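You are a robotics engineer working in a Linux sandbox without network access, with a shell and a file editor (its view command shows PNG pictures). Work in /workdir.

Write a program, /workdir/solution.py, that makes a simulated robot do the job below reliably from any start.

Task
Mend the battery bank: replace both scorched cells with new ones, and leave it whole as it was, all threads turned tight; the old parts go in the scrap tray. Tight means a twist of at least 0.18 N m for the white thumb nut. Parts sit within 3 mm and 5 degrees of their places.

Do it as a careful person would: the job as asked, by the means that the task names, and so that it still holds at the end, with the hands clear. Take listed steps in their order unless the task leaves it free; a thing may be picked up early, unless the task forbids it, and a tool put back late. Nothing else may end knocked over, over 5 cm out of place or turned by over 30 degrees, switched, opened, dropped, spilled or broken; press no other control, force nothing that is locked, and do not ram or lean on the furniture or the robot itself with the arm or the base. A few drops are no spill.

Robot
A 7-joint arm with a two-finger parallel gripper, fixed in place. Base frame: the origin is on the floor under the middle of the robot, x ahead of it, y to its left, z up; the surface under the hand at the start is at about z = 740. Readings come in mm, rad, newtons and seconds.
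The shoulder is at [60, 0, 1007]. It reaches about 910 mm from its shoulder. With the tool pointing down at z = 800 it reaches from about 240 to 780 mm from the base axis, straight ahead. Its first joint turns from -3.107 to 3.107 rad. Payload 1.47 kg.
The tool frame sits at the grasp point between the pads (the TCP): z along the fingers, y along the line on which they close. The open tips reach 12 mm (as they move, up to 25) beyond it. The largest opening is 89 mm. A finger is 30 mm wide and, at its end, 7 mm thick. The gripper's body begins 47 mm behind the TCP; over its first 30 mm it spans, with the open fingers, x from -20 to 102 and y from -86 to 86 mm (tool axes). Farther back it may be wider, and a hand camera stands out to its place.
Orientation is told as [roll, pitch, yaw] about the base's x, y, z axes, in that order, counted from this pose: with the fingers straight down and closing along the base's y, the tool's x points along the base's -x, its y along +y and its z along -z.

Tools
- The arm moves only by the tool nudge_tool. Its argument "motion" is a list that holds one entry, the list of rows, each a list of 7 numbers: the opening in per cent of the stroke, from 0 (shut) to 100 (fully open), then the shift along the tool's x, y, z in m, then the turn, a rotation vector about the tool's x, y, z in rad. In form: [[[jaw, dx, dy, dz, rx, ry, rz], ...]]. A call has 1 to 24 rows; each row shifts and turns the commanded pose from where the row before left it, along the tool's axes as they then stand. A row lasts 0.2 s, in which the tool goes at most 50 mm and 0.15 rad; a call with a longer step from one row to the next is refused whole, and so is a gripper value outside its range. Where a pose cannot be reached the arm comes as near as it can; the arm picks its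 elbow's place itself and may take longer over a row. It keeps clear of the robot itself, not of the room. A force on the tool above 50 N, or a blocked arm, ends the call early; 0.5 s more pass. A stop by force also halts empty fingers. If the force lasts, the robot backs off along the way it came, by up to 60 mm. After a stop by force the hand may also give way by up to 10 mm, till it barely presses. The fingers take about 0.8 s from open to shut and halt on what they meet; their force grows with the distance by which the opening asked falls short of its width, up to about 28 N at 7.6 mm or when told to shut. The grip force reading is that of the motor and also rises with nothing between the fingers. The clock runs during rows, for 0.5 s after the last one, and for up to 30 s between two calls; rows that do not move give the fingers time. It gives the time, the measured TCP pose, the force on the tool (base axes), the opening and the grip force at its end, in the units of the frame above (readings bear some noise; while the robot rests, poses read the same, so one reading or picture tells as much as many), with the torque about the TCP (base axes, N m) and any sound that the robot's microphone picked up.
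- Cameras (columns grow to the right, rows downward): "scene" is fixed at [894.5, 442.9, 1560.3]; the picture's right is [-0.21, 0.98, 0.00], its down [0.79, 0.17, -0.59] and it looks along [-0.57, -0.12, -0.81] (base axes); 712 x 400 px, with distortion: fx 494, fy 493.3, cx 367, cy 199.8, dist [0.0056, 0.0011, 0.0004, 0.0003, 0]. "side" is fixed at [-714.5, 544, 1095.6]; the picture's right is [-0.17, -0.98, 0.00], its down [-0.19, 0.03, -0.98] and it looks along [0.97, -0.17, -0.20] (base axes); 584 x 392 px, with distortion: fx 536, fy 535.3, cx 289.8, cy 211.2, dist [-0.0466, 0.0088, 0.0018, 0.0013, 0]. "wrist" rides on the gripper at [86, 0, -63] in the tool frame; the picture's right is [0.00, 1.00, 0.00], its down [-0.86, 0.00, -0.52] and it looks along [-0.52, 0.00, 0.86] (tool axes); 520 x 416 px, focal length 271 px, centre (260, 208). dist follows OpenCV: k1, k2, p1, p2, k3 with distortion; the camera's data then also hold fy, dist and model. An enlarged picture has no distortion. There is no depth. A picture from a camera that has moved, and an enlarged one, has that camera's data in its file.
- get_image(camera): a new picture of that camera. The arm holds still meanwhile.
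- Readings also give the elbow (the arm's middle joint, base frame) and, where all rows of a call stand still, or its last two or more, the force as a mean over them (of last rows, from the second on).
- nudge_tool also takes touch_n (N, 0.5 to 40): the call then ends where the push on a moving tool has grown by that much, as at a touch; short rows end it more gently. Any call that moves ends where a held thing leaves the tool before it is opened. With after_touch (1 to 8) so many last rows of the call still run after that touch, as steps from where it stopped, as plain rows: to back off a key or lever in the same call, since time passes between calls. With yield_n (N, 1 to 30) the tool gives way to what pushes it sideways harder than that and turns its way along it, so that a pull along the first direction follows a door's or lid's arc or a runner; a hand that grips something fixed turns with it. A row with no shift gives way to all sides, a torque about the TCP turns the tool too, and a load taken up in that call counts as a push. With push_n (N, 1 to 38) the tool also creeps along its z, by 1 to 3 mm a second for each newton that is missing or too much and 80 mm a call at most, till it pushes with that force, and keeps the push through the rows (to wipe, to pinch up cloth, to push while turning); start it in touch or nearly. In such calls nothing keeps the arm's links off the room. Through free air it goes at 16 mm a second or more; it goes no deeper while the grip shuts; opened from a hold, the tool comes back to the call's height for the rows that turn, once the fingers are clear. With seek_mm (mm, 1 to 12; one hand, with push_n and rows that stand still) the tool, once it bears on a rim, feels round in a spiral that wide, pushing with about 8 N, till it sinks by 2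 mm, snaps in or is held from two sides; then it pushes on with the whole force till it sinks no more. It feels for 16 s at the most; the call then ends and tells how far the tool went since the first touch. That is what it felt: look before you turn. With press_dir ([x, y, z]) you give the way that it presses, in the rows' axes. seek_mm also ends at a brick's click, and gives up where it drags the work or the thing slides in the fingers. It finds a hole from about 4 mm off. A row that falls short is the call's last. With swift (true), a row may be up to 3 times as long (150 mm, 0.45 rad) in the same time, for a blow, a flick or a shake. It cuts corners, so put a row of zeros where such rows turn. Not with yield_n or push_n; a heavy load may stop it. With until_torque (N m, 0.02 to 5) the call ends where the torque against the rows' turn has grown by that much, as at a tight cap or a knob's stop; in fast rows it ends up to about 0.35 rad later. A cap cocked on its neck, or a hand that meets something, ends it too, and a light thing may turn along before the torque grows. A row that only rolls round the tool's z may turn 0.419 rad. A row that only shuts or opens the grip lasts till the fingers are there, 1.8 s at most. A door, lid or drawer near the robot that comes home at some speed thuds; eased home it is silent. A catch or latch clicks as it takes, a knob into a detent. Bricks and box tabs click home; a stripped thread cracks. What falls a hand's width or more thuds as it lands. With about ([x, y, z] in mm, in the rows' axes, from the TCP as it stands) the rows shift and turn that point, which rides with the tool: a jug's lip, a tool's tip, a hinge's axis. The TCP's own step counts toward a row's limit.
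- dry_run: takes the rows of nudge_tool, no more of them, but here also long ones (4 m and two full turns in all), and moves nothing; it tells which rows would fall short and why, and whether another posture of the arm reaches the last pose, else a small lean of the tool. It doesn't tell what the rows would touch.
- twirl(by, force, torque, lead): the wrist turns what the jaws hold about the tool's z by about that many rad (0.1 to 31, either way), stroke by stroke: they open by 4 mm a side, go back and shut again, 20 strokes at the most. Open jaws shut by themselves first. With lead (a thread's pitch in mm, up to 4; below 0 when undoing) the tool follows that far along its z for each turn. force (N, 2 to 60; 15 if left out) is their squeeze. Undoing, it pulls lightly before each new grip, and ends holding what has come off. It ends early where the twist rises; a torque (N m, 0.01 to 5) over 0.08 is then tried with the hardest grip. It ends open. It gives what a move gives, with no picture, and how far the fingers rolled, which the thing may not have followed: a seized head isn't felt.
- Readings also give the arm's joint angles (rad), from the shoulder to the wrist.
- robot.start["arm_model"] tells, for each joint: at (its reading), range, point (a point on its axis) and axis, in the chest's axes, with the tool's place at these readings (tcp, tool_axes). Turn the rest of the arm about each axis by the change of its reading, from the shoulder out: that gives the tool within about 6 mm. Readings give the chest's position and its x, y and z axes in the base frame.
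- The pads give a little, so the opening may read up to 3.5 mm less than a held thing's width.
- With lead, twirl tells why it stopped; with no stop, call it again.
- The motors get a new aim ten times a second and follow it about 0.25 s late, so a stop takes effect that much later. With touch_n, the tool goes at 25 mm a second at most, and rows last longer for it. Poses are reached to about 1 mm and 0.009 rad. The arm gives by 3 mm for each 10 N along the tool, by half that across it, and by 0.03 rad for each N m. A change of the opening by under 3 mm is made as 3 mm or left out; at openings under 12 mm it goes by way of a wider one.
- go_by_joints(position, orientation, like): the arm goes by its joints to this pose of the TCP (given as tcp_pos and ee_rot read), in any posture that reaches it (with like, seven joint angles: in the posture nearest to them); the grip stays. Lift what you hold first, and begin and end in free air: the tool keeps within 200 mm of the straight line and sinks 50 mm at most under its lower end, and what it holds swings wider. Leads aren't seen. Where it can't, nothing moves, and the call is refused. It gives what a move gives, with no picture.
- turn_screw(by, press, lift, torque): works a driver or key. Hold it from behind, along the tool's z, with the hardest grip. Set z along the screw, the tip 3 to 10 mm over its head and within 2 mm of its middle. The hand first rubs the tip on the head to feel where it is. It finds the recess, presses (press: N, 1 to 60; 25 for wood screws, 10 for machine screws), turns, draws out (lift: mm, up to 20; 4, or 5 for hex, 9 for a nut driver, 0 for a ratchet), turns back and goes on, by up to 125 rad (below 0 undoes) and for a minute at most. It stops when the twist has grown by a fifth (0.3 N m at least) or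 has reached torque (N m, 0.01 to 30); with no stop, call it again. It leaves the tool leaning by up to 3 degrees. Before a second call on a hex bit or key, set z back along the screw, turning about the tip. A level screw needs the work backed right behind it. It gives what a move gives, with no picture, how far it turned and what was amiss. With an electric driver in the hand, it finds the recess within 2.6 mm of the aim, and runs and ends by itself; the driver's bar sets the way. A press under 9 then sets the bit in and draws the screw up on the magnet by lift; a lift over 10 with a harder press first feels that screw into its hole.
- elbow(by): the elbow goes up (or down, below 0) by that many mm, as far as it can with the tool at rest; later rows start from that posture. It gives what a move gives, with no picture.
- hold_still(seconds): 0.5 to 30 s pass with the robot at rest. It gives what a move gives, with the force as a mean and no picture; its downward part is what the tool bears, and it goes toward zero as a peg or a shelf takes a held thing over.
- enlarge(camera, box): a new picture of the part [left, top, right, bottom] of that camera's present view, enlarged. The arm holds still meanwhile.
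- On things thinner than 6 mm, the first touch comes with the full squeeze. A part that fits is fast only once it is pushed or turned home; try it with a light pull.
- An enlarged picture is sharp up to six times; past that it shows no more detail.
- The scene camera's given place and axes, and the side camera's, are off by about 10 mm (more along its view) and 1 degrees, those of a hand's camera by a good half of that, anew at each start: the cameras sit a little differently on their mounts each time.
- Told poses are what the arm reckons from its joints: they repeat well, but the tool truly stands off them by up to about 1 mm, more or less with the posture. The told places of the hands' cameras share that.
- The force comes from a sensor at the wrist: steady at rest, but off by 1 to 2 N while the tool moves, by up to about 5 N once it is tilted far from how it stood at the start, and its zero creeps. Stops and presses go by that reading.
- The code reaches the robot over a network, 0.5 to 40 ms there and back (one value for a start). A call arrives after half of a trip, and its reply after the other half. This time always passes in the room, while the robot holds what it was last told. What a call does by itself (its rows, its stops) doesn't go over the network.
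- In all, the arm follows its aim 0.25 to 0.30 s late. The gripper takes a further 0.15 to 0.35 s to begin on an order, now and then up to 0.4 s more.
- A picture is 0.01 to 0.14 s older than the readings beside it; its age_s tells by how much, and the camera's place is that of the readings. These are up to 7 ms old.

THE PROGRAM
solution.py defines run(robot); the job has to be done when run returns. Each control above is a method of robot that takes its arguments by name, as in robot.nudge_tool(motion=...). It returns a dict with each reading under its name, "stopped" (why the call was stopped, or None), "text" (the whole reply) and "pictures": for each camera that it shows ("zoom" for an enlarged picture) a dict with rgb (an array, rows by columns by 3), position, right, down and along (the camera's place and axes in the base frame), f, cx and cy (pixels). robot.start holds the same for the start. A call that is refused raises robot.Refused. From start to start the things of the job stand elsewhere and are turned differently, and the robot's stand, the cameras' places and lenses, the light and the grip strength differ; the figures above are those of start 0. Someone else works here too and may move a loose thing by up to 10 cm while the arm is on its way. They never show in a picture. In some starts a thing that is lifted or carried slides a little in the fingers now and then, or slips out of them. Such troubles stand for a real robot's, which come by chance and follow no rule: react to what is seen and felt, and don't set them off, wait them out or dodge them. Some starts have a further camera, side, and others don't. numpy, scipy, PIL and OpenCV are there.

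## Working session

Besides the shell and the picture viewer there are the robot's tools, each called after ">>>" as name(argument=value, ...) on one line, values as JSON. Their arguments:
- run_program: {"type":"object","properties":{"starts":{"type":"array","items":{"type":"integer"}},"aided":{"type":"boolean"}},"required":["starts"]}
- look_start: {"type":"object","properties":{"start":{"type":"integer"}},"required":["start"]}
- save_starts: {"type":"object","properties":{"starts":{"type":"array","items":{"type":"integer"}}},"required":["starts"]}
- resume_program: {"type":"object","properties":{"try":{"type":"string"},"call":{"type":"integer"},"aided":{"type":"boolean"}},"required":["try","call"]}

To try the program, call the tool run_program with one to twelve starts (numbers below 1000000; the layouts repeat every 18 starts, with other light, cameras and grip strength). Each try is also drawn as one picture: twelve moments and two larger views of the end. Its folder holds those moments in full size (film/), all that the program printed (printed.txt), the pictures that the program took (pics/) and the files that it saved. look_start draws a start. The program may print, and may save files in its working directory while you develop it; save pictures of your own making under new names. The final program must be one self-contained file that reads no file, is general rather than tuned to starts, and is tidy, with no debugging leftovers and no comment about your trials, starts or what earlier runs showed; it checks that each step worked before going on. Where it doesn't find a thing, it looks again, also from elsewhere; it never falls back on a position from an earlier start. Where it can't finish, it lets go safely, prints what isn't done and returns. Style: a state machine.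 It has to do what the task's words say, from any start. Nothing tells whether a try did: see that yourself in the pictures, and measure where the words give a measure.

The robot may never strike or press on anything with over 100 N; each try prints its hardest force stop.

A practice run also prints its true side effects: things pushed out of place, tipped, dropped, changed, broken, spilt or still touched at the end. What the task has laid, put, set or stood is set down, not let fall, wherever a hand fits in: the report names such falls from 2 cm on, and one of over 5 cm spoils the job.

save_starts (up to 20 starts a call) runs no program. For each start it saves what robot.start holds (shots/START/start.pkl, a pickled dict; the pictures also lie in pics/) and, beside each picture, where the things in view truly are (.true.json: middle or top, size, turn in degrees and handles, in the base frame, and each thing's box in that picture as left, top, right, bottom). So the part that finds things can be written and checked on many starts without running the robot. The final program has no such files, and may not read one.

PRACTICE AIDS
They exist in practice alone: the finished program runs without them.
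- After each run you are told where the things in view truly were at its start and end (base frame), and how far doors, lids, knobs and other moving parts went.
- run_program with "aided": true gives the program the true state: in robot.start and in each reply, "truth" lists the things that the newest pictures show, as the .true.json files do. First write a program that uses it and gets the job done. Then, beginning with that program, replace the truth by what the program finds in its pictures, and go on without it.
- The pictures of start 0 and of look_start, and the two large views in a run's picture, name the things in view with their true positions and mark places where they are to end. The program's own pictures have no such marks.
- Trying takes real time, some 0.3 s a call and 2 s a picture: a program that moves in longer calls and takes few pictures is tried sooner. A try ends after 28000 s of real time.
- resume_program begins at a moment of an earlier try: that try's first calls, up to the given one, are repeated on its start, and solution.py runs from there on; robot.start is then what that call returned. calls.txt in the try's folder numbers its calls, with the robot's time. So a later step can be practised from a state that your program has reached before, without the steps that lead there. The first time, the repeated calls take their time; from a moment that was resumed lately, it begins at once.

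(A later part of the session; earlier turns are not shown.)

```bash
cd /workdir/dev; cat p1_vision.py
```

```text
"""Mend the battery bank: swap its scorched cells for new ones and close it up again.

Lengths are in mm and angles in rad. A pose is a 4 x 4 matrix in the base frame. The bank's own
frame has x along the row of cells (to the right as the robot sees it), y away from the robot
and its origin on the table.
"""
from collections import namedtuple
from functools import cached_property
from itertools import combinations

import cv2
import numpy as np
from scipy.ndimage import map_coordinates
from scipy.optimize import least_squares
from scipy.spatial.transform import Rotation

# ---------------------------------------------------------------------------------- geometry

UP = np.array([0.0, 0.0, 1.0])
FINGERS_DOWN = np.diag([-1.0, 1.0, -1.0])


def frame(position=(0, 0, 0), axes=np.eye(3)):
    pose = np.eye(4)
    pose[:3, :3], pose[:3, 3] = axes, position
    return pose


def turn(vector):
    return Rotation.from_rotvec(vector).as_matrix()


def turn_vector(axes):
    return Rotation.from_matrix(axes).as_rotvec()


def level(position, yaw):
    return frame(position, turn(UP * yaw))


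def shifted(pose, shift):
    return frame(pose[:3, 3] + shift, pose[:3, :3])


def place(pose, points):
    return np.asarray(points, float) @ pose[:3, :3].T + pose[:3, 3]


def inverse(pose):
    return np.linalg.inv(pose)


def unit(vector):
    return vector / max(np.linalg.norm(vector), 1e-9)


def wrap(angle):
    return (angle + np.pi) % (2 * np.pi) - np.pi


def heading(vector):
    return np.arctan2(vector[1], vector[0])


def tilt(pose):
    return np.arccos(np.clip(pose[2, 2], -1, 1))


def swing(start, end):
    """The shortest turn that takes one direction to another, as a rotation vector."""
    axis = np.cross(start, end)
    return unit(axis) * np.arctan2(np.linalg.norm(axis), start @ end)


def apart(a, b):
    """Horizontal distance of two poses."""
    return np.linalg.norm(a[:2, 3] - b[:2, 3])


# ------------------------------------------------------------------------------------ shapes

ORANGE, RED, BLUE, BRASS, GREY, PALE, DARK = range(7)
WHITE = (PALE, GREY)


class Part:
    """A convex piece of a thing: an upright prism with rounded corners.

    `colour` names the map, or two maps, in which it stands out. A part with no height is a mark
    on a top face or, at height 0, on the underside. Parts that are not `solid` are only looked
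    at. The top face of a `capped` part has another colour, so it is left out of the outline.
    """

    def __init__(self, half_x, half_y, low, high, colour=None, corner=0.5, x=0, y=0, solid=True, capped=False):
        self.colour, self.flat, self.solid, self.capped = colour, high == low, solid and high > low, capped
        self.middle = np.array([x, y, (low + high) / 2])
        self.half = np.array([half_x, half_y, (high - low) / 2])
        angles = (np.arange(32) + 0.5) * np.pi / 16
        rays = np.column_stack([np.cos(angles), np.sin(angles)])
        ring = np.sign(rays) * (self.half[:2] - corner) + corner * rays + (x, y)
        self.corners = np.vstack([np.c_[ring, np.full(32, z)] for z in (low, high)])


def rod(radius, low, high, colour=None, **where):
    return Part(radius, radius, low, high, colour, corner=radius, **where)


SLOTS = (-65, -39, -13, 13, 39, 65)
STUDS = (-98, 98)
SOCKET_FLOOR, SOCKET_RIM, LID_SEAT, NUT_SEAT, STUD_TIP = 26, 46, 91, 99, 110
CELL_CAP, CELL_BAND, LID_HEIGHT, NUT_HEIGHT, TRAY_FLOOR = 64.0, 56.2, 26, 15, 4
PITCH, THREAD_LENGTH = 1.0, 6.0

BANK = [Part(114.5, 41.8, 0, SOCKET_FLOOR, (GREY, DARK), corner=3),
        Part(82.3, 14.8, SOCKET_FLOOR, SOCKET_RIM, DARK, corner=3),
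        *[rod(6, SOCKET_FLOOR, LID_SEAT, x=x) for x in STUDS],
        *[rod(3, LID_SEAT, STUD_TIP, x=x) for x in STUDS]]
LID = [Part(111, 18, 0, 8, ORANGE, corner=6), Part(35, 7, 8, LID_HEIGHT, corner=2)]
NUT = [rod(12.45, 4, NUT_HEIGHT, WHITE), rod(7, 0, 4, BRASS), *[rod(3.2, z, z, DARK) for z in (0, NUT_HEIGHT)]]
BOLTED_LID = [*LID, *[rod(12.45, 12, 8 + NUT_HEIGHT, GREY, x=x) for x in STUDS]]
NEW_CELL = [rod(8.8, 0, CELL_CAP, BLUE, capped=True), rod(8.3, CELL_CAP, CELL_CAP, PALE)]
OLD_CELL = [rod(8.8, 0, CELL_CAP, DARK, capped=True), rod(8.3, CELL_CAP, CELL_CAP, WHITE)]
TRAY = [Part(64.7, 54.7, 0, 30, RED, corner=9, solid=False), Part(65, 55, 0, TRAY_FLOOR),
        *[Part(2, 55, 0, 30, x=x) for x in (-63, 63)],
        *[Part(65, 2, 0, 30, y=y) for y in (-53, 53)]]
HOLDER = [Part(38, 18, 0, 20), *[rod(10, 20, 20, DARK, x=x) for x in (-19, 19)]]


def fingertip(gap):
    """How far the fingertips reach beyond the TCP at this opening."""
    return np.interp(gap, [0, 18, 26, 36, 53, 89], [24.4, 25.4, 25.5, 24.4, 22.3, 12.4])


def finger_shape(gap):
    tip = fingertip(gap)
    return [Part(15.5, thick / 2, low, high, y=side * (gap + thick) / 2)
            for side in (-1, 1) for thick, low, high in ((9, tip - 15, tip), (15, -22, tip - 15))]


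def hand_shape(gap):
    return [*finger_shape(gap),
            *[Part(10, 14, -36, -20, y=side * (gap / 2 + 14)) for side in (-1, 1)],
            Part(10, min(gap / 2 + 50, 88), -82, -36), Part(25, 51, -82, -47),
            Part(48, 51, -182, -82, x=-10), Part(44, 15, -150, -66, x=64)]


class Boxes:
    """Oriented boxes round the solid parts of some things, for tests of room and of sight."""

    def __init__(self, placed_shapes, grown=0.0):
        parts = [(pose, part) for shape, pose in placed_shapes for part in shape if part.solid]
        self.middles = np.array([place(pose, p.middle) for pose, p in parts]).reshape(-1, 3)
        self.axes = np.array([pose[:3, :3] for pose, _ in parts]).reshape(-1, 3, 3)
        self.halves = np.array([p.half for _, p in parts]).reshape(-1, 3) + grown

    def distance(self, other, poses=(np.eye(4),)):
        """The least distance to the other boxes while these are taken through the poses."""
        poses = np.asarray(poses)
        axes = np.einsum('pij,njk->pnik', poses[:, :3, :3], self.axes)
        middles = np.einsum('pij,nj->pni', poses[:, :3, :3], self.middles) + poses[:, None, :3, 3]
        cosines = np.abs(axes.swapaxes(2, 3)[:, :, None] @ other.axes)
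        offsets = other.middles - middles[:, :, None]
        own = (np.abs(np.einsum('pnij,pnmi->pnmj', axes, offsets)) - self.halves[:, None]
               - np.einsum('pnmij,mj->pnmi', cosines, other.halves))
        theirs = (np.abs(np.einsum('mij,pnmi->pnmj', other.axes, offsets)) - other.halves
                  - np.einsum('pnmij,ni->pnmj', cosines, self.halves))
        return np.maximum(own.max(-1), theirs.max(-1)).min(initial=np.inf)

    def hide(self, points, eye):
        """Which of the points lie behind a box, as seen from the eye."""
        starts = np.einsum('mij,nmi->nmj', self.axes, points[:, None] - self.middles)
        rays = np.einsum('mij,ni->nmj', self.axes, eye - points)
        rays[np.abs(rays) < 1e-9] = 1e-9
        halves = np.maximum(self.halves - 0.6, 0.1)
        a, b = (-halves - starts) / rays, (halves - starts) / rays
        enter, leave = np.minimum(a, b).max(-1), np.maximum(a, b).min(-1)
        return ((enter < leave) & (leave > 0.01) & (enter < 1)).any(1)


# ------------------------------------------------------------------------------------ vision

WOOD_HUE = np.array([0.31, 0.42])


def ramp(values, zero, one):
    return np.clip((values - zero) / (one - zero), 0, 1)


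class Camera:
    """What has been learnt about a camera: its true place on its mount, and its colour cast."""

    def __init__(self):
        self.mount = np.zeros(6)
        self.cast = np.zeros(2)
        self.wood_light = np.log(100.0)


class View:
    """One picture, with the means to go between its pixels and the base frame."""

    def __init__(self, picture, camera, fingers=()):
        self.camera, self.fingers = camera, list(fingers)
        self.rgb = np.asarray(picture['rgb'])
        self.size = np.array(self.rgb.shape[1::-1])
        self.focal = float(picture['f'])
        self.centre = np.array([picture['cx'], picture['cy']]) - 0.5
        axes = np.column_stack([picture[name] for name in ('right', 'down', 'along')])
        self.told = frame(picture['position'], turn(turn_vector(axes)))

    @property
    def pose(self):
        return self.told @ frame(self.camera.mount[:3], turn(self.camera.mount[3:]))

    def pixels(self, points):
        pose = self.pose
        local = (points - pose[:3, 3]) @ pose[:3, :3]
        return self.centre + self.focal * local[..., :2] / np.maximum(local[..., 2:], 1.0)

    def points(self, pixels, height):
        """Where the rays through these pixels meet the level plane at this height."""
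        pose, flat = self.pose, (np.asarray(pixels) - self.centre) / self.focal
        rays = np.concatenate([flat, np.ones_like(flat[..., :1])], -1) @ pose[:3, :3].T
        return pose[:3, 3] + rays * (height - pose[2, 3]) / np.minimum(rays[..., 2:], -1e-3)

    def scale(self, point):
        """Pixels per mm at this point."""
        pose = self.pose
        return self.focal / max((point - pose[:3, 3]) @ pose[:3, 2], 20.0)

    def shows(self, pixels, border=2):
        return ((pixels >= border) & (pixels <= self.size - 1 - border)).all(-1)

    @cached_property
    def logs(self):
        return np.log(cv2.GaussianBlur(self.rgb.astype(np.float32), (0, 0), 0.8) + 4)

    def learn_colours(self):
        """Take the camera's colour cast and the light from the wood in the picture's middle."""
        width, height = self.size
        red, green, blue = self.logs[height // 5:-height // 4, width // 5:-width // 5].reshape(-1, 3).T
        off = np.column_stack([red - green, green - blue]) - WOOD_HUE
        wood = (np.abs(off) < 0.18).all(1)
        if wood.mean() > 0.1:
            self.camera.cast, self.camera.wood_light = np.median(off[wood], axis=0), np.median(green[wood])

    @cached_property
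    def maps(self):
        """One map per colour name, rising by about 1 from a background into that colour."""
        red, green, blue = np.moveaxis(self.logs, -1, 0)
        redness, yellowness = red - green - self.camera.cast[0], green - blue - self.camera.cast[1]
        warmth = redness + yellowness
        paleness = (green + np.minimum(np.minimum(redness - 0.12, 0), 0.14 - yellowness)
                    - self.camera.wood_light + 0.28) / 0.4
        darkness = (self.camera.wood_light + WOOD_HUE[0] - green - redness) / 0.4
        orangeness = ramp(yellowness / np.maximum(redness, 0.3), 0.3, 0.6)
        return np.stack([ramp(redness, 0.4, 0.66) * orangeness,
                         ramp(redness, 0.45, 0.8) * (1 - orangeness),
                         ramp(warmth, 0.15, -0.45),
                         ramp(yellowness - redness, 0.2, 0.45),
                         ramp(warmth, 0.68, 0.34),
                         paleness, darkness]).astype(np.float32)

    def sample(self, colours, pixels):
        layers = np.broadcast_to(colours, pixels.shape[:-1])
        return map_coordinates(self.maps, [layers, pixels[..., 1], pixels[..., 0]],
                               order=1, mode='nearest')

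    def is_wood(self, points):
        """Which of the points are in the picture and have the table's colour there."""
        pixels = self.pixels(points)
        grey, dark, red, orange = (self.sample(colour, pixels) for colour in (GREY, DARK, RED, ORANGE))
        return self.shows(pixels) & (grey < 0.5) & (dark < 1.8) & (red + orange < 0.5)

    def cover(self, placed_shapes):
        """The mask of the pixels that these things take up."""
        mask = np.zeros(self.rgb.shape[:2], np.uint8)
        for shape, pose in placed_shapes:
            for part in shape:
                hull = cv2.convexHull(np.round(self.pixels(place(pose, part.corners))).astype(np.int32))
                cv2.fillConvexPoly(mask, hull, 1)
        return cv2.dilate(mask, np.ones((3, 3))) > 0

    def blobs(self, mask, height, least, most):
        """Patches of the mask, laid on a level plane, whose area there is within the limits.

        Each comes as a level pose with its x along the patch's longer side.
        """
        count, labels, stats, _ = cv2.connectedComponentsWithStats(mask.astype(np.uint8))
        for label in np.flatnonzero(stats[:, cv2.CC_STAT_AREA] >= 8):
            if label:
                points = self.points(np.argwhere(labels == label)[:, ::-1], height)[:, :2]
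                middle, (length, width), angle = cv2.minAreaRect(points.astype(np.float32))
                if least <= length * width <= most:
                    yield level([*middle, height], np.radians(angle + 90 * (width > length)))


class Outline:
    """Points on the edges that a shape shows in a view, each with its outward direction there."""

    def __init__(self, view, shape, pose, others):
        eye = view.pose[:3, 3]
        self.view, self.scale = view, view.scale(place(pose, shape[0].middle))
        pieces, self.length = [], 1e-6
        for part in shape:
            top = part.corners[-1, 2]
            facing = unit(eye - place(pose, [*part.middle[:2], top])) @ pose[:3, 2] * (1 if top else -1) > 0.15
            if part.colour is None or part.flat and not facing:
                continue
            points, normals, step = self.trace(part, pose)
            rest = [other for other in shape if other is not part and not part.flat]
            blockers = Boxes([(rest, pose), *others, *view.fingers])
            world = place(pose, points)
            seen = view.shows(view.pixels(world)) & ~blockers.hide(world, eye)
            if part.capped and facing:
                seen &= points[:, 2] < top - 1
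            traits = np.tile([*np.resize(part.colour, 2), step], (len(points), 1))
            pieces.append(np.c_[points, normals, traits][seen])
            self.length += step * len(points) * (part is shape[0] or seen.any())
        table = np.vstack(pieces)
        self.points, self.normals = table[:, :3], table[:, 3:5]
        self.colours, self.weights = table[:, 5:7].T, table[:, 7]

    def trace(self, part, pose):
        corners = self.view.pixels(place(pose, part.corners))
        hull = cv2.convexHull(corners.astype(np.float32), returnPoints=False).ravel()
        sides = corners[np.roll(hull, -1)] - corners[hull]
        lengths = np.maximum(np.linalg.norm(sides, axis=1), 1e-6)
        ends = np.cumsum(lengths)
        count = int(np.clip(ends[-1] / self.scale / 2.5, 16, 110))
        along = (np.arange(count) + 0.5) * ends[-1] / count
        side = np.searchsorted(ends, along)
        share = (1 - (ends[side] - along) / lengths[side])[:, None]
        points = (1 - share) * part.corners[hull][side] + share * part.corners[np.roll(hull, -1)][side]
        normals = sides[side][:, ::-1] * (1, -1) / lengths[side][:, None]
        return points, normals, min(ends[-1] / self.scale / count, 2.5)

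    def steps(self, pixels, width):
        """By how much the colour falls off from so many pixels inside to as many outside."""
        return np.max([self.view.sample(colours, pixels - width * self.normals)
                       - self.view.sample(colours, pixels + width * self.normals)
                       for colours in self.colours], axis=0)

    def contrast(self, pixels, width):
        """How well the colours inside and outside fit an edge at each pixel, from -1 to 1."""
        return np.clip(self.steps(pixels, max(width * self.scale, 1.4)), -1, 1) * self.view.shows(pixels, 0)

    def nearest_edges(self, pixels, reach):
        """For each pixel: how many mm outward the true edge lies, and how clear it is."""
        span, width = max(reach * self.scale, 2.5), max(0.35 * self.scale, 1.2)
        offsets = np.linspace(-span, span, 25)
        steps = self.steps(pixels + offsets[:, None, None] * self.normals, width)
        favoured = np.maximum(steps, 1e-6) * np.exp(-0.5 * (offsets[:, None] / span) ** 2)
        near_peak = np.abs(offsets[:, None] - offsets[favoured.argmax(0)]) <= 1.5 * width
        weights = np.maximum(steps, 1e-6) ** 3 * near_peak
        found = (weights * offsets[:, None]).sum(0) / weights.sum(0)
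        return found / self.scale, np.clip((steps * near_peak).max(0), 0, 1)


def match(views, shape, guess, spread, others=(), pivot=None, least_seen=0.3):
    """Fit a shape's outline to some pictures, starting from a guess of its pose.

    `spread` tells how far the guess may be off: three shifts along and three turns about the
    axes of `pivot` (by default the base's axes at the thing's middle). `others` are placed
    shapes that may hide it. Returns the pose and the fit's quality, from 0 to 1, which drops
    where less than the share `least_seen` of the outline is in sight.
    """
    pivot = frame(place(guess, shape[0].middle)) if pivot is None else pivot
    spread, relative = np.asarray(spread, float), inverse(pivot) @ guess

    def poses(changes):
        moves = np.tile(np.eye(4), (len(changes), 1, 1))
        moves[:, :3, :3], moves[:, :3, 3] = turn(changes[:, 3:] * spread[3:]), changes[:, :3] * spread[:3]
        return pivot @ moves @ relative

    def outlines_at(change):
        return [Outline(view, shape, poses(change[None])[0], others) for view in views]

    def pixels(outline, changes):
        moved = poses(changes)
        return outline.view.pixels(outline.points @ moved[:, :3, :3].swapaxes(1, 2) + moved[:, None, :3, 3])

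    def qualities(outlines, changes, width, least_share):
        found = sum(outline.contrast(pixels(outline, changes), width) @ outline.weights for outline in outlines)
        return found / max(sum(outline.weights.sum() for outline in outlines),
                           least_share * sum(outline.length for outline in outlines))

    change, random = np.zeros(6), np.random.default_rng(0)
    for count, scatter, width in ((1200, 1.0, 2.2), (400, 0.3, 1.5)):
        trials = change + np.vstack([np.zeros(6), random.normal(0, scatter, (count, 6))]) * (spread > 0)
        outlines = outlines_at(change)
        if sum(len(outline.points) for outline in outlines) < 8:
            return guess, 0.0
        change = trials[np.argmax(qualities(outlines, trials, width, 0) - 0.01 * (trials ** 2).sum(1))]
    for reach in (2.5, 1.8, 1.2, 0.9, 0.9):
        stiffness, pull = np.eye(6), -change
        for outline in outlines_at(change):
            spots = pixels(outline, change + np.vstack([np.zeros(6), 0.01 * np.eye(6)]))
            slopes = ((spots[1:] - spots[0]) * outline.normals).sum(-1) / (0.01 * outline.scale)
            errors, clarity = outline.nearest_edges(spots[0], reach)
            noise = max(0.4 * reach, 0.7 / outline.scale)
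            weights = outline.weights / 8 * clarity ** 2 / (noise ** 2 + errors ** 2)
            stiffness, pull = stiffness + (slopes * weights) @ slopes.T, pull + slopes @ (weights * errors)
        change = change + np.linalg.solve(stiffness, pull)
    return poses(change[None])[0], max(qualities(outlines_at(change), change[None], 0.9, least_seen)[0], 0.0)


def end_mark(view, shape, pose):
    """From -0.4 to 0.1: whether what tells a nut's or a cell's two ends apart shows where it should."""
    toward = unit(place(inverse(pose), view.pose[:3, 3]) - shape[0].middle)

    def colour_at(colour, radius, height):
        angles = heading(toward) + np.linspace(-0.7, 0.7, 9)
        fan = np.column_stack([radius * np.cos(angles), radius * np.sin(angles), np.full(9, height)])
        return np.median(view.sample(colour, view.pixels(place(pose, fan))))

    if shape is NUT and toward[2] > 0.3:
        sign = 1 - colour_at(BRASS, 5.5, NUT_HEIGHT)
    elif shape is NUT:
        sign = colour_at(BRASS, *((5, 0) if toward[2] < -0.5 else (7, 2)))
    elif shape not in (NEW_CELL, OLD_CELL):
        return 0.0
    elif toward[2] > 0.85:
        sign = (colour_at(DARK, 8.8, CELL_BAND / 2) - colour_at(DARK, 5, CELL_CAP)) / 1.5
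    elif toward[2] < -0.85:
        sign = colour_at(shape[0].colour, 5, 0)
    elif shape is OLD_CELL and min(colour_at(GREY, 8.8, height) for height in (6, 14, 22)) > 0.5:
        sign = 0.0
    else:
        darkness = np.array([colour_at(DARK, 8.8, CELL_BAND + off) for off in np.arange(-7, 7.1, 0.5)])
        sign = (np.minimum(darkness[:-12], darkness[12:]) - darkness[6:-6]).max()
    return 0.5 * np.clip(sign, 0, 1) - 0.4
```

```bash
cd /workdir/dev; cat p2_arm.py; sed -n 1,380p p3_job.py
```

```text
# --------------------------------------------------------------------------------------- arm

STROKE_WIDTH = 89.0
ROW_TURN, ROW_ROLL, ROWS_PER_CALL = 0.14, 0.4, 24
MOST_ROLL, WRIST_REACH = 2.55, 643.0


class Trouble(Exception):
    """A step did not work out; the job looks round again before it goes on."""


def tool_pose(position, yaw, lean=0.0):
    """Fingers down at this yaw, then leant about their closing line (above 0: camera on top)."""
    return frame(position, turn(UP * yaw) @ FINGERS_DOWN @ turn([0, lean, 0]))


def yaw_and_lean(pose):
    lean = swing(-UP, pose[:3, 2])
    return heading((turn(-lean) @ pose[:3, :3] @ FINGERS_DOWN)[:, 0]), lean


class Arm:
    """Moves the tool and keeps count of the pose that it has been told to hold."""

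    def __init__(self, robot):
        self.robot, self.jaw = robot, 100.0
        start = robot.start
        self.shoulder = (np.array(start['chest position'])
                         + np.array(start['arm_model']['point'][1]) @ np.array(start['chest axes']))
        self.read(start)
        self.aim = self.pose

    def read(self, reply):
        self.pose = frame(reply['tcp_pos'],
                          Rotation.from_euler('xyz', reply['ee_rot']).as_matrix() @ FINGERS_DOWN)
        self.gap, self.last_joint = reply['finger_gap'], reply['joint angles'][6]
        self.force = np.array(reply.get('mean force', reply['force']), float)

    # What the arm can do

    def bearing(self, pose):
        return heading(pose[:3, 3] - self.shoulder)

    def roll_at(self, pose):
        """About the angle that the last joint has at this pose."""
        roll = wrap(self.bearing(pose) - yaw_and_lean(pose)[0] - np.pi)
        return roll + 2 * np.pi * np.sign(self.last_joint) * (abs(roll) > 2.6 and roll * self.last_joint < 0)

    def wrist_frame(self, pose):
        """The tool's frame, rolled so that its x points along the wrist housing to the robot."""
        along, inward = pose[:3, 2], self.shoulder - place(pose, [0, 0, -247])
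        inward = unit(inward - along * (inward @ along))
        return frame(pose[:3, 3], np.column_stack([inward, np.cross(along, inward), along]))

    def stretch(self, pose):
        """How far the wrist is from the shoulder."""
        return np.linalg.norm(place(self.wrist_frame(pose), [76, 0, -247]) - self.shoulder)

    def reaches(self, pose):
        return 260 < self.stretch(pose) < WRIST_REACH and abs(self.roll_at(pose)) < MOST_ROLL

    def line(self, start, end, step):
        """Poses along a straight move, turning the way that the last joint allows."""
        (yaw, lean), end_lean = yaw_and_lean(start), yaw_and_lean(end)[1]
        more_yaw = wrap(self.bearing(end) - self.bearing(start)) - self.roll_at(end) + self.roll_at(start)
        shift = end[:3, 3] - start[:3, 3]
        count = int(max(np.linalg.norm(shift) / step,
                        np.hypot(more_yaw, np.linalg.norm(end_lean - lean)) * 1.05 / ROW_TURN)) + 1
        return [frame(start[:3, 3] + share * shift, turn(lean + share * (end_lean - lean))
                      @ turn(UP * (yaw + share * more_yaw)) @ FINGERS_DOWN)
                for share in np.arange(1, count + 1) / count]

    # Moving

    def send(self, rows, **options):
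        """Run rows; returns why they were stopped, or None."""
        reply = self.robot.nudge_tool(motion=[np.asarray(rows, float).tolist()], **options)
        self.read(reply)
        return reply['stopped']

    def follow(self, poses, **options):
        for first in range(0, len(poses), ROWS_PER_CALL):
            rows = []
            for pose in poses[first:first + ROWS_PER_CALL]:
                step, self.aim = inverse(self.aim) @ pose, pose
                rows.append([self.jaw, *step[:3, 3] / 1000, *turn_vector(step[:3, :3])])
            stopped = self.send(rows, **options)
            if stopped:
                self.aim = self.pose
                return stopped
        return None

    def miss(self, pose):
        """How far the tool is off a pose: the shift, and the turn at a lever of 100 mm."""
        error = inverse(pose) @ self.pose
        return max(np.linalg.norm(error[:3, 3]), 100 * np.linalg.norm(turn_vector(error[:3, :3])))

    def move(self, goal, step=35.0, within=2.0):
        """A straight move through free air."""
        for _ in range(3):
            stopped = self.follow(self.line(self.aim, goal, step))
            if stopped:
                raise Trouble(f'a move was stopped: {stopped}')
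            miss, error = self.miss(goal), inverse(self.aim) @ self.pose
            trust = 1.0 if miss > 1.5 else 0.4
            self.aim = self.aim @ frame(trust * error[:3, 3], turn(trust * turn_vector(error[:3, :3])))
            if miss <= within:
                return
        if miss > 5:
            raise Trouble('the arm did not get to where it was sent')

    def feel(self, shift, force=3.0, step=4.0):
        """A slow straight move that ends at a touch. Returns whether it touched."""
        start, way = self.aim, unit(np.asarray(shift, float))
        touched = self.follow(self.line(start, shifted(start, shift), step), touch_n=force)
        if touched:
            self.aim = shifted(start, way * ((self.pose[:3, 3] - start[:3, 3]) @ way))
        return bool(touched)

    def seek(self, radius, force=8.0):
        """Feel round on a rim until the held thing sinks in."""
        self.send([[self.jaw, 0, 0, 0, 0, 0, 0]] * 3, push_n=force, seek_mm=radius)
        self.aim = self.pose

    def roll(self, angle, advance=0.0, step=ROW_ROLL, **options):
        """Roll about the tool's z (above 0 tightens). Returns whether it was stopped."""
        count = int(abs(angle) / step) + 1
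        return bool(self.follow([self.aim @ level(UP * advance * share, angle * share)
                                 for share in np.arange(1, count + 1) / count], **options))

    def roll_to(self, angle):
        if self.roll(angle - self.roll_at(self.aim)):
            raise Trouble('the hand met something while it rolled')

    def open(self, gap):
        self.jaw = min(100 * gap / STROKE_WIDTH, 100.0)
        self.rest(1)

    def close(self):
        self.jaw = 0.0
        self.rest(1)

    def rest(self, rows=2):
        self.send([[self.jaw, 0, 0, 0, 0, 0, 0]] * rows)


# ------------------------------------------------------------------------------------- bench

TABLE_GUESS = 740.0
GOOD_FIT, SURE_FIT = 0.45, 0.55
SLIDE_ROOM = 20.0
FINGER_ROOM = 14.0
TIP_CLEARANCE, GRIP_DEPTH = 2.5, 40.0
HALF_LEAN = np.pi / 4
ANY_LEAN = (0, 0.15, -0.15, 0.3, -0.3, 0.55, -0.55, HALF_LEAN, -HALF_LEAN)
ANY_YAW = np.radians([-90, -60, -120, -30, -150, 0, -180, 30, -210])
WRIST_HOUSING = [Part(84, 47, -290, -182, x=38)]
TABLE_TOP = [Part(2000, 2000, -50, 0)]

Grip = namedtuple('Grip', 'pose span')


class Thing:
    """A thing of the job. Its pose is kept relative to what carries it; None means unknown.

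    `width` is its measure across, and `span` the opening of the fingers in the chosen grip.
    """

    def __init__(self, name, shape, width=0.0):
        self.name, self.shape, self.width = name, shape, width
        self.span = width
        self.carrier = self.local = self.last_pose = None
        self.hull = np.vstack([part.corners for part in shape])
        self.handle = LID[1].corners if shape is LID else self.hull
        self.is_big = shape[0].half.max() > 50
        self.tight, self.refuted = False, []

    @property
    def pose(self):
        return self.local if self.carrier is None else self.carrier.pose @ self.local

    @property
    def corners(self):
        return place(self.pose, self.hull)

    def round_about(self, pose, margin, height):
        """Points at this height that ring the thing, at this pose, with a margin."""
        middle = place(pose, self.shape[0].middle)
        spokes = (place(pose, self.shape[0].corners) - middle) * (1, 1, 0)
        return np.array([[*middle[:2], height] + spoke + margin * unit(spoke) for spoke in spokes])

    def put(self, pose, carrier=None):
        self.carrier, self.last_pose = carrier, pose
        self.local = pose if carrier is None else inverse(carrier.pose) @ pose

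    def at_rest(self, pose, floor):
        """The pose, righted to the nearest quarter turn and brought down on a level floor."""
        axis, middle = pose[:3, 2], self.shape[0].middle
        righted = UP * np.sign(axis[2]) if abs(axis[2]) > 0.7 else unit(axis * (1, 1, 0))
        pose = frame(place(pose, middle), turn(swing(axis, righted)) @ pose[:3, :3]) @ frame(-middle)
        return shifted(pose, UP * (floor - place(pose, self.hull)[:, 2].min()))

    def double(self, pose):
        """A stand-in at another pose, to plan with."""
        other = Thing(self.name, self.shape, self.width)
        other.put(pose)
        return other

    def lose(self):
        if self.local is not None:
            self.last_pose = self.pose
        self.carrier = self.local = None

    def refute(self):
        """Note that the thing has turned out not to be at its noted place."""
        self.refuted.append(self.pose)
        self.lose()

    def times_lost_at(self, pose):
        return sum(apart(pose, old) < 8 and pose[:3, 2] @ old[:3, 2] > 0.8 for old in self.refuted)


class Bench:
    """What is known of the things on the bench, and the looking that keeps it up to date."""

    def __init__(self, robot):
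        self.robot, self.arm, self.camera = robot, Arm(robot), Camera()
        self.first_view = View(robot.start['pictures']['wrist'], self.camera,
                               [(finger_shape(self.arm.gap), self.arm.pose)])
        self.first_pose = self.arm.pose
        self.table = TABLE_GUESS
        self.bank, self.tray = Thing('battery bank', BANK), Thing('scrap tray', TRAY)
        self.holder, self.lid = Thing('cell holder', HOLDER), Thing('lid', LID, 14)
        self.nuts = [Thing('thumb nut', NUT, 25.5) for _ in STUDS]
        self.spares = [Thing('new cell', NEW_CELL, 18) for _ in range(2)]
        self.scorched = [Thing('scorched cell', OLD_CELL, 18) for _ in range(2)]
        self.sound = [Thing('sound cell', NEW_CELL, 18) for _ in SLOTS[2:]]
        self.parts = [self.lid, *self.nuts, *self.spares, *self.scorched, *self.sound]
        self.overviews, self.walls = [], []

    @property
    def held(self):
        return next((thing for thing in self.parts if thing.carrier is self.arm), None)

    @property
    def yaw(self):
        return heading(self.bank.pose[:3, 0])

    def at(self, x, y, z):
        """A point given in the bank's frame."""
        return place(self.bank.pose, [x, y, z])

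    def in_bank_frame(self, pose):
        return (inverse(self.bank.pose) @ pose)[:3, 3]

    def placed(self, *left_out):
        return [(thing.shape, thing.pose) for thing in (self.bank, self.tray, self.holder, *self.parts)
                if thing.local is not None and thing not in left_out]

    def seats(self, thing):
        """The poses that this kind of part can have in the bank."""
        if thing is self.lid:
            spots = [(0, LID_SEAT)]
        elif thing in self.nuts:
            spots = [(x, NUT_SEAT) for x in STUDS]
        else:
            spots = [(x, SOCKET_FLOOR) for x in SLOTS]
        return [self.bank.pose @ frame((x, 0, z)) for x, z in spots]

    def free_seats(self, thing):
        kin = [other for other in self.parts if other is not thing and other.carrier is self.bank
               and other.width == thing.width]
        return [seat for seat in self.seats(thing) if all(apart(seat, o.pose) > 8 for o in kin)]

    def is_seated(self, thing, pose):
        play = 3 + THREAD_LENGTH * (thing in self.nuts)
        return tilt(pose) < 0.12 and any(apart(seat, pose) < 3.5 and -3 < pose[2, 3] - seat[2, 3] < play
                                         for seat in self.free_seats(thing))

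    def is_in_tray(self, thing, pose):
        if self.tray.local is None:
            return False
        middle = place(inverse(self.tray.pose) @ pose, thing.shape[0].middle)
        return (np.abs(middle - TRAY[0].middle) < TRAY[0].half + (-6, -6, 12)).all()

    def settle(self, thing, pose):
        """Note where a thing lies, and whether that is in the bank, in the tray or loose."""
        if thing not in self.parts:
            thing.put(pose)
        elif self.is_seated(thing, pose):
            thing.put(pose, self.bank)
        elif self.is_in_tray(thing, pose):
            thing.put(thing.at_rest(pose, self.table + TRAY_FLOOR), self.tray)
        else:
            thing.put(pose)

    # Room to move

    def set_walls(self, foot, half_width, end):
        """Note the leaflet that leans behind the bank and the wall at the bench's end.

        `foot` is the middle of the leaflet's lower edge; it and `end` are in the bank's frame.
        """
        self.walls = [([Part(half_width, 50, 0, 310, y=50)], self.bank.pose @ foot @ frame(axes=turn([-0.44, 0, 0]))),
                      ([Part(50, 900, 0, 900, x=end + 50)], self.bank.pose)]

    def obstacles(self, *left_out):
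        return Boxes([*self.placed(self.held, *left_out), (TABLE_TOP, self.bank.pose)])

    def room(self, poses, obstacles, gap=None, load=()):
        """The least clearance of the hand, and of a load given in its frame, over these poses."""
        hand = Boxes([(hand_shape(self.arm.gap if gap is None else gap), np.eye(4)), *load])
        housing = Boxes([(WRIST_HOUSING, np.eye(4))])
        return min(hand.distance(obstacles, poses),
                   housing.distance(obstacles, [self.arm.wrist_frame(pose) for pose in poses]))

    def leg(self, start, end, floor):
        """Waypoints from one pose to another: up, over as low as the room allows, and down."""
        arm, held, obstacles, walls = self.arm, self.held, self.obstacles(), Boxes(self.walls)
        most_stretch = max(WRIST_REACH, arm.stretch(start) + 1)
        wall_room = min(10, self.room([start, end], walls) - 1)
        for height in np.arange(max(min(start[2, 3], end[2, 3]), floor), self.table + 400, 6.0):
            a, b = (shifted(pose, UP * max(height - pose[2, 3], 0)) for pose in (start, end))
            poses = [a, *arm.line(a, b, 12.0)]
            if max(map(arm.stretch, poses)) > most_stretch:
                return None
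            if held is None:
                clear = self.room(poses, obstacles) > 10
            else:
                lowered = [shifted(pose, -UP * SLIDE_ROOM) @ held.local for pose in poses]
                clear = (self.room(poses, obstacles, load=[(held.shape, held.local)]) > 6
                         and Boxes([(held.shape, np.eye(4))]).distance(obstacles, lowered) > 4)
            if clear and self.room(poses, walls) > wall_room:
                return a, b
        return None

    def route(self, goal):
        """Waypoints to the goal: straight over, or by the bank's front if that keeps a load lower."""
        start, floor = self.arm.aim, self.table + 110
        if self.held is not None:
            floor = self.table + 50 + start[2, 3] - self.held.corners[:, 2].min()
        fronts = [frame(self.at(self.in_bank_frame(pose)[0], -72, floor - self.table), pose[:3, :3])
                  for pose in (start, goal)]
        best, least = None, np.inf
        for vias in ([], fronts[:1], fronts[1:], fronts):
            way = [start, *vias, goal]
            legs = [self.leg(a, b, floor) for a, b in zip(way, way[1:])]
            if all(legs):
                cost = sum(apart(a, b) * (a[2, 3] + b[2, 3] - 2 * floor + 40) + 1500 for a, b in legs)
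                if cost < least:
                    best, least = [pose for leg in legs for pose in leg] + [goal], cost
                if self.held is None:
                    break
        if best is None:
            raise Trouble('there is no free way for the hand')
        return best

    def travel(self, goal, within=2.0):
        """Take the hand to the goal, clear of everything, and see that its load stays in it."""
        waypoints = self.route(goal)
        for pose in waypoints:
            if self.arm.miss(pose) > 2 or pose is waypoints[-1]:
                self.arm.move(pose, 35.0 if self.held is None else 22.0, within if pose is goal else 3.0)
                self.check_grip()

    def check_grip(self):
        if self.held is not None and self.arm.gap < self.held.span - 5:
            raise Trouble(f'the {self.held.name} slipped out of the fingers')

    def drawn_in(self, pose):
        """The pose, brought as far toward the robot as the arm needs to reach it."""
        inward = unit((self.arm.shoulder - pose[:3, 3]) * (1, 1, 0))
        return next((p for p in (shifted(pose, inward * d) for d in range(0, 250, 10))
                     if self.arm.reaches(p)), pose)

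    # Looking

    def look(self, points=None):
        """A picture from the wrist, enlarged round the points if any are given."""
        fingers = [(finger_shape(self.arm.gap), self.arm.pose)]
        if points is not None:
            size = self.first_view.size
            pixels = self.first_view.pixels(place(self.first_pose @ inverse(self.arm.pose), points))
            low, high = np.clip(pixels.min(0), 0, size), np.clip(pixels.max(0), 0, size)
            half = size / 2 * np.clip(((high - low) / size).max(), 0.17, 1)
            middle = np.clip((low + high) / 2, half, size - half)
            if half[0] < 0.45 * size[0]:
                box = [int(round(edge)) for edge in (*(middle - half), *(middle + half))]
                reply = self.robot.enlarge(camera='wrist', box=box)
                return View(reply['pictures']['zoom'], self.camera, fingers)
        return View(self.robot.get_image(camera='wrist')['pictures']['wrist'], self.camera, fingers)

    def look_at(self, thing, margin, poses=None):
        corners = np.vstack([place(pose, thing.hull) for pose in poses or [thing.pose]])
        return self.look((corners[:, None] + margin * np.vstack([np.eye(3), -np.eye(3)])).reshape(-1, 3))

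    def overhead(self, point, yaw):
        """The tool pose at which the wrist camera looks straight down on a point from high up."""
        axes = tool_pose((0, 0, 0), yaw - np.pi / 2, 0.54)
        eye = (axes @ inverse(self.first_pose) @ self.first_view.told)[:3, 3]
        return self.drawn_in(shifted(axes, np.array([*point[:2], self.table + 410]) - eye))

    def bank_shape(self):
        """The bank with the marks of what is mounted on it."""
        if self.lid.carrier is self.bank:
            return [*BANK, Part(111, 18, LID_SEAT, NUT_SEAT, ORANGE, corner=6, solid=False)]
        cells = [t for t in self.parts if t.carrier is self.bank and t not in self.nuts]
        top = SOCKET_FLOOR + CELL_CAP
        return [*BANK, *(rod(8.5, top, top, WHITE, x=min(SLOTS, key=lambda x: abs(x - cell.local[0, 3])))
                         for cell in cells)]

    def fit(self, thing, views, guess, spread, **options):
        """Match a thing to pictures, with all else that is known as possibly hiding it."""
        shape = self.bank_shape() if thing is self.bank else thing.shape
        riders = [part for part in self.parts if part.carrier is thing]
        others = self.placed(thing, *riders) + [(part.shape, guess @ part.local) for part in riders]
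        return match(views, shape, guess, spread, others, **options)

    def fit_at_rest(self, thing, views, guess, leeway, least_seen=0.65):
        """Match a thing that may be shifted by about `leeway` along what bears it."""
        turning = leeway * (0.007 if thing.is_big else 0.03 * (abs(guess[2, 2]) < 0.95))
        return self.fit(thing, views, guess, [leeway, leeway, 0, 0, 0, turning], least_seen=least_seen)

    def fit_freely(self, thing, views, guess):
        """Match a part that may lean on something."""
        turning = [0.3, 0.04, 0.02] if thing.is_big else [0.2, 0.2, 0]
        return self.fit(thing, views, guess, [3, 3, 3, *turning], pivot=guess @ frame(thing.shape[0].middle),
                        least_seen=0.55)

    def share_seen(self, thing, view, pose):
        outline = Outline(view, thing.shape, pose, self.placed(thing))
        return outline.weights.sum() / outline.length

    def is_still_there(self, thing, leeway=4.0, least_fit=GOOD_FIT):
        """Look closely at a thing and put its noted place right. A part that is gone is lost.

        A part that has been lost and then found again at this very place is just hard to see.
        """
        view = self.look_at(thing, 2.5 * leeway)
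        pose, quality = self.fit_at_rest(thing, [view], thing.pose, leeway, 0.3)
        if thing in self.spares:
            quality += end_mark(view, thing.shape, pose)
        if quality > GOOD_FIT:
            thing.put(pose, thing.carrier)
        elif thing.times_lost_at(thing.pose) == 1:
            return True
        elif quality <= least_fit and thing in self.parts:
            thing.refute()
        return quality > GOOD_FIT

    def refine(self, thing, leeway=4.0):
        if not self.is_still_there(thing, leeway):
            raise Trouble(f'the {thing.name} is not where it was')

    def refine_held(self):
        """See how the load sits in the fingers; it may have slid down or tipped between them."""
        thing, tool = self.held, self.arm.pose
        view = self.look_at(thing, 18)
        pivot = level(place(tool, [0, 0, 15]), heading(tool[:3, 1]) - np.pi / 2)
        pose, quality = self.fit(thing, [view], thing.pose, [0.4, 0.2, 0.3, 0.002, 0.004, 0.003], pivot=pivot)
        slid = self.fit(thing, [view], thing.pose, [0.3, 0.2, 9, 0.002, 0.008, 0.003], pivot=pivot)
        if slid[1] > max(quality + 0.1, 0.3):
            pose, quality = slid
        if quality < 0.35:
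            tipped = self.fit(thing, [view], thing.pose, [4, 0.2, 14, 0.002, 0.3, 0.003], pivot=pivot)
            pose = tipped[0] if tipped[1] > quality + 0.25 else pose
        thing.put(pose, self.arm)

    def is_bare(self, points):
        """At which of these points an overview shows bare table."""
        return np.any([view.is_wood(points) for view in self.overviews], axis=0)

    def litter(self):
        """Points in the tray at which the first overview shows something that is not accounted for."""
        view = self.overviews[0]
        points = place(self.tray.pose, [(x, y, TRAY_FLOOR + 9) for x in range(-56, 57, 4) for y in range(-44, 45, 4)])
        pixels, known = view.pixels(points), Boxes([*self.placed(self.tray), *view.fingers], grown=2.0)
        return points[view.shows(pixels) & (view.sample(RED, pixels) < 0.1) & ~known.hide(points, view.pose[:3, 3])]

    def guesses(self, thing, view):
        """Poses at which a patch of the picture might be the thing."""
        maps, table = view.maps, self.table
        if thing is self.bank:
            mask = cv2.morphologyEx((np.maximum(maps[GREY], maps[ORANGE]) > 0.5).astype(np.uint8),
                                    cv2.MORPH_OPEN, np.ones((15, 15)))
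            return [self.facing_robot(shifted(blob, -UP * 35)) for blob in view.blobs(mask, table + 35, 12e3, 45e3)]
        if thing is self.tray:
            return [shifted(blob, -UP * 20) @ level((0, 0, 0), yaw)
                    for blob in view.blobs(maps[RED] > 0.5, table + 20, 7e3, 35e3) for yaw in (0, np.pi / 2)]
        if thing is self.holder:
            holes = [blob[:3, 3] for blob in view.blobs(maps[DARK] > 1.2, table + 20, 150, 800)]
            return [level((a + b) / 2 - UP * 20, heading(b - a)) for a, b in combinations(holes, 2)
                    if 30 < np.linalg.norm(b - a) < 46]
        if thing is self.lid:
            return [shifted(blob, -UP * 8) for floor in (0, SOCKET_FLOOR, LID_SEAT, STUD_TIP)
                    for blob in view.blobs(maps[ORANGE] > 0.5, table + floor + 8, 4e3, 16e3)]
        if thing in self.nuts:
            masks = [(maps[PALE] > 0.7) & (maps[GREY] > 0.5), maps[BRASS] > 0.5]
            areas, yaws = (70, 1300), np.arange(8) * np.pi / 4
        else:
            masks = [maps[BLUE] > 0.5 if thing.shape is NEW_CELL else (maps[DARK] > 1.2) & (maps[RED] < 0.7)]
            areas, yaws = (150, 3500), (0, np.pi)
        unknown = ~view.cover(self.placed(thing))
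        masks += [mask & unknown for mask in masks]
        blobs = list({blob.tobytes(): blob for mask in masks for blob in view.blobs(mask, table + 10, *areas)}.values())
        postures = [turn(UP * yaw) @ turn([0, tip, 0])
                    for yaw, tip in [(0, 0), (0, np.pi), *((yaw, np.pi / 2) for yaw in yaws)]]
        return [guess for blob in blobs for posture in postures
                for guess in self.along_sight(thing, view, blob @ frame(axes=posture) @ frame(-thing.shape[0].middle))]

    def along_sight(self, thing, view, pose):
        """The poses that look like this one in a view, one for each height that may bear the thing."""
        middle = place(pose, thing.shape[0].middle)
        rise = middle[2] - place(pose, thing.hull)[:, 2].min()
        return [shifted(pose, view.points(view.pixels(middle), self.table + floor + rise) - middle)
                for floor in (0, TRAY_FLOOR, 12, 20, SOCKET_FLOOR, NUT_SEAT)]

    def facing_robot(self, pose):
        """A level pose, turned round if need be so that its y points away from the robot."""
        away = pose[:3, 1] @ (pose[:3, 3] - self.arm.shoulder) > 0
        return pose if away else pose @ level((0, 0, 0), np.pi)

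    def is_possible(self, thing, pose, play):
        """Whether a thing can be within `play` of this pose: on the bench, borne, and inside no other."""
```

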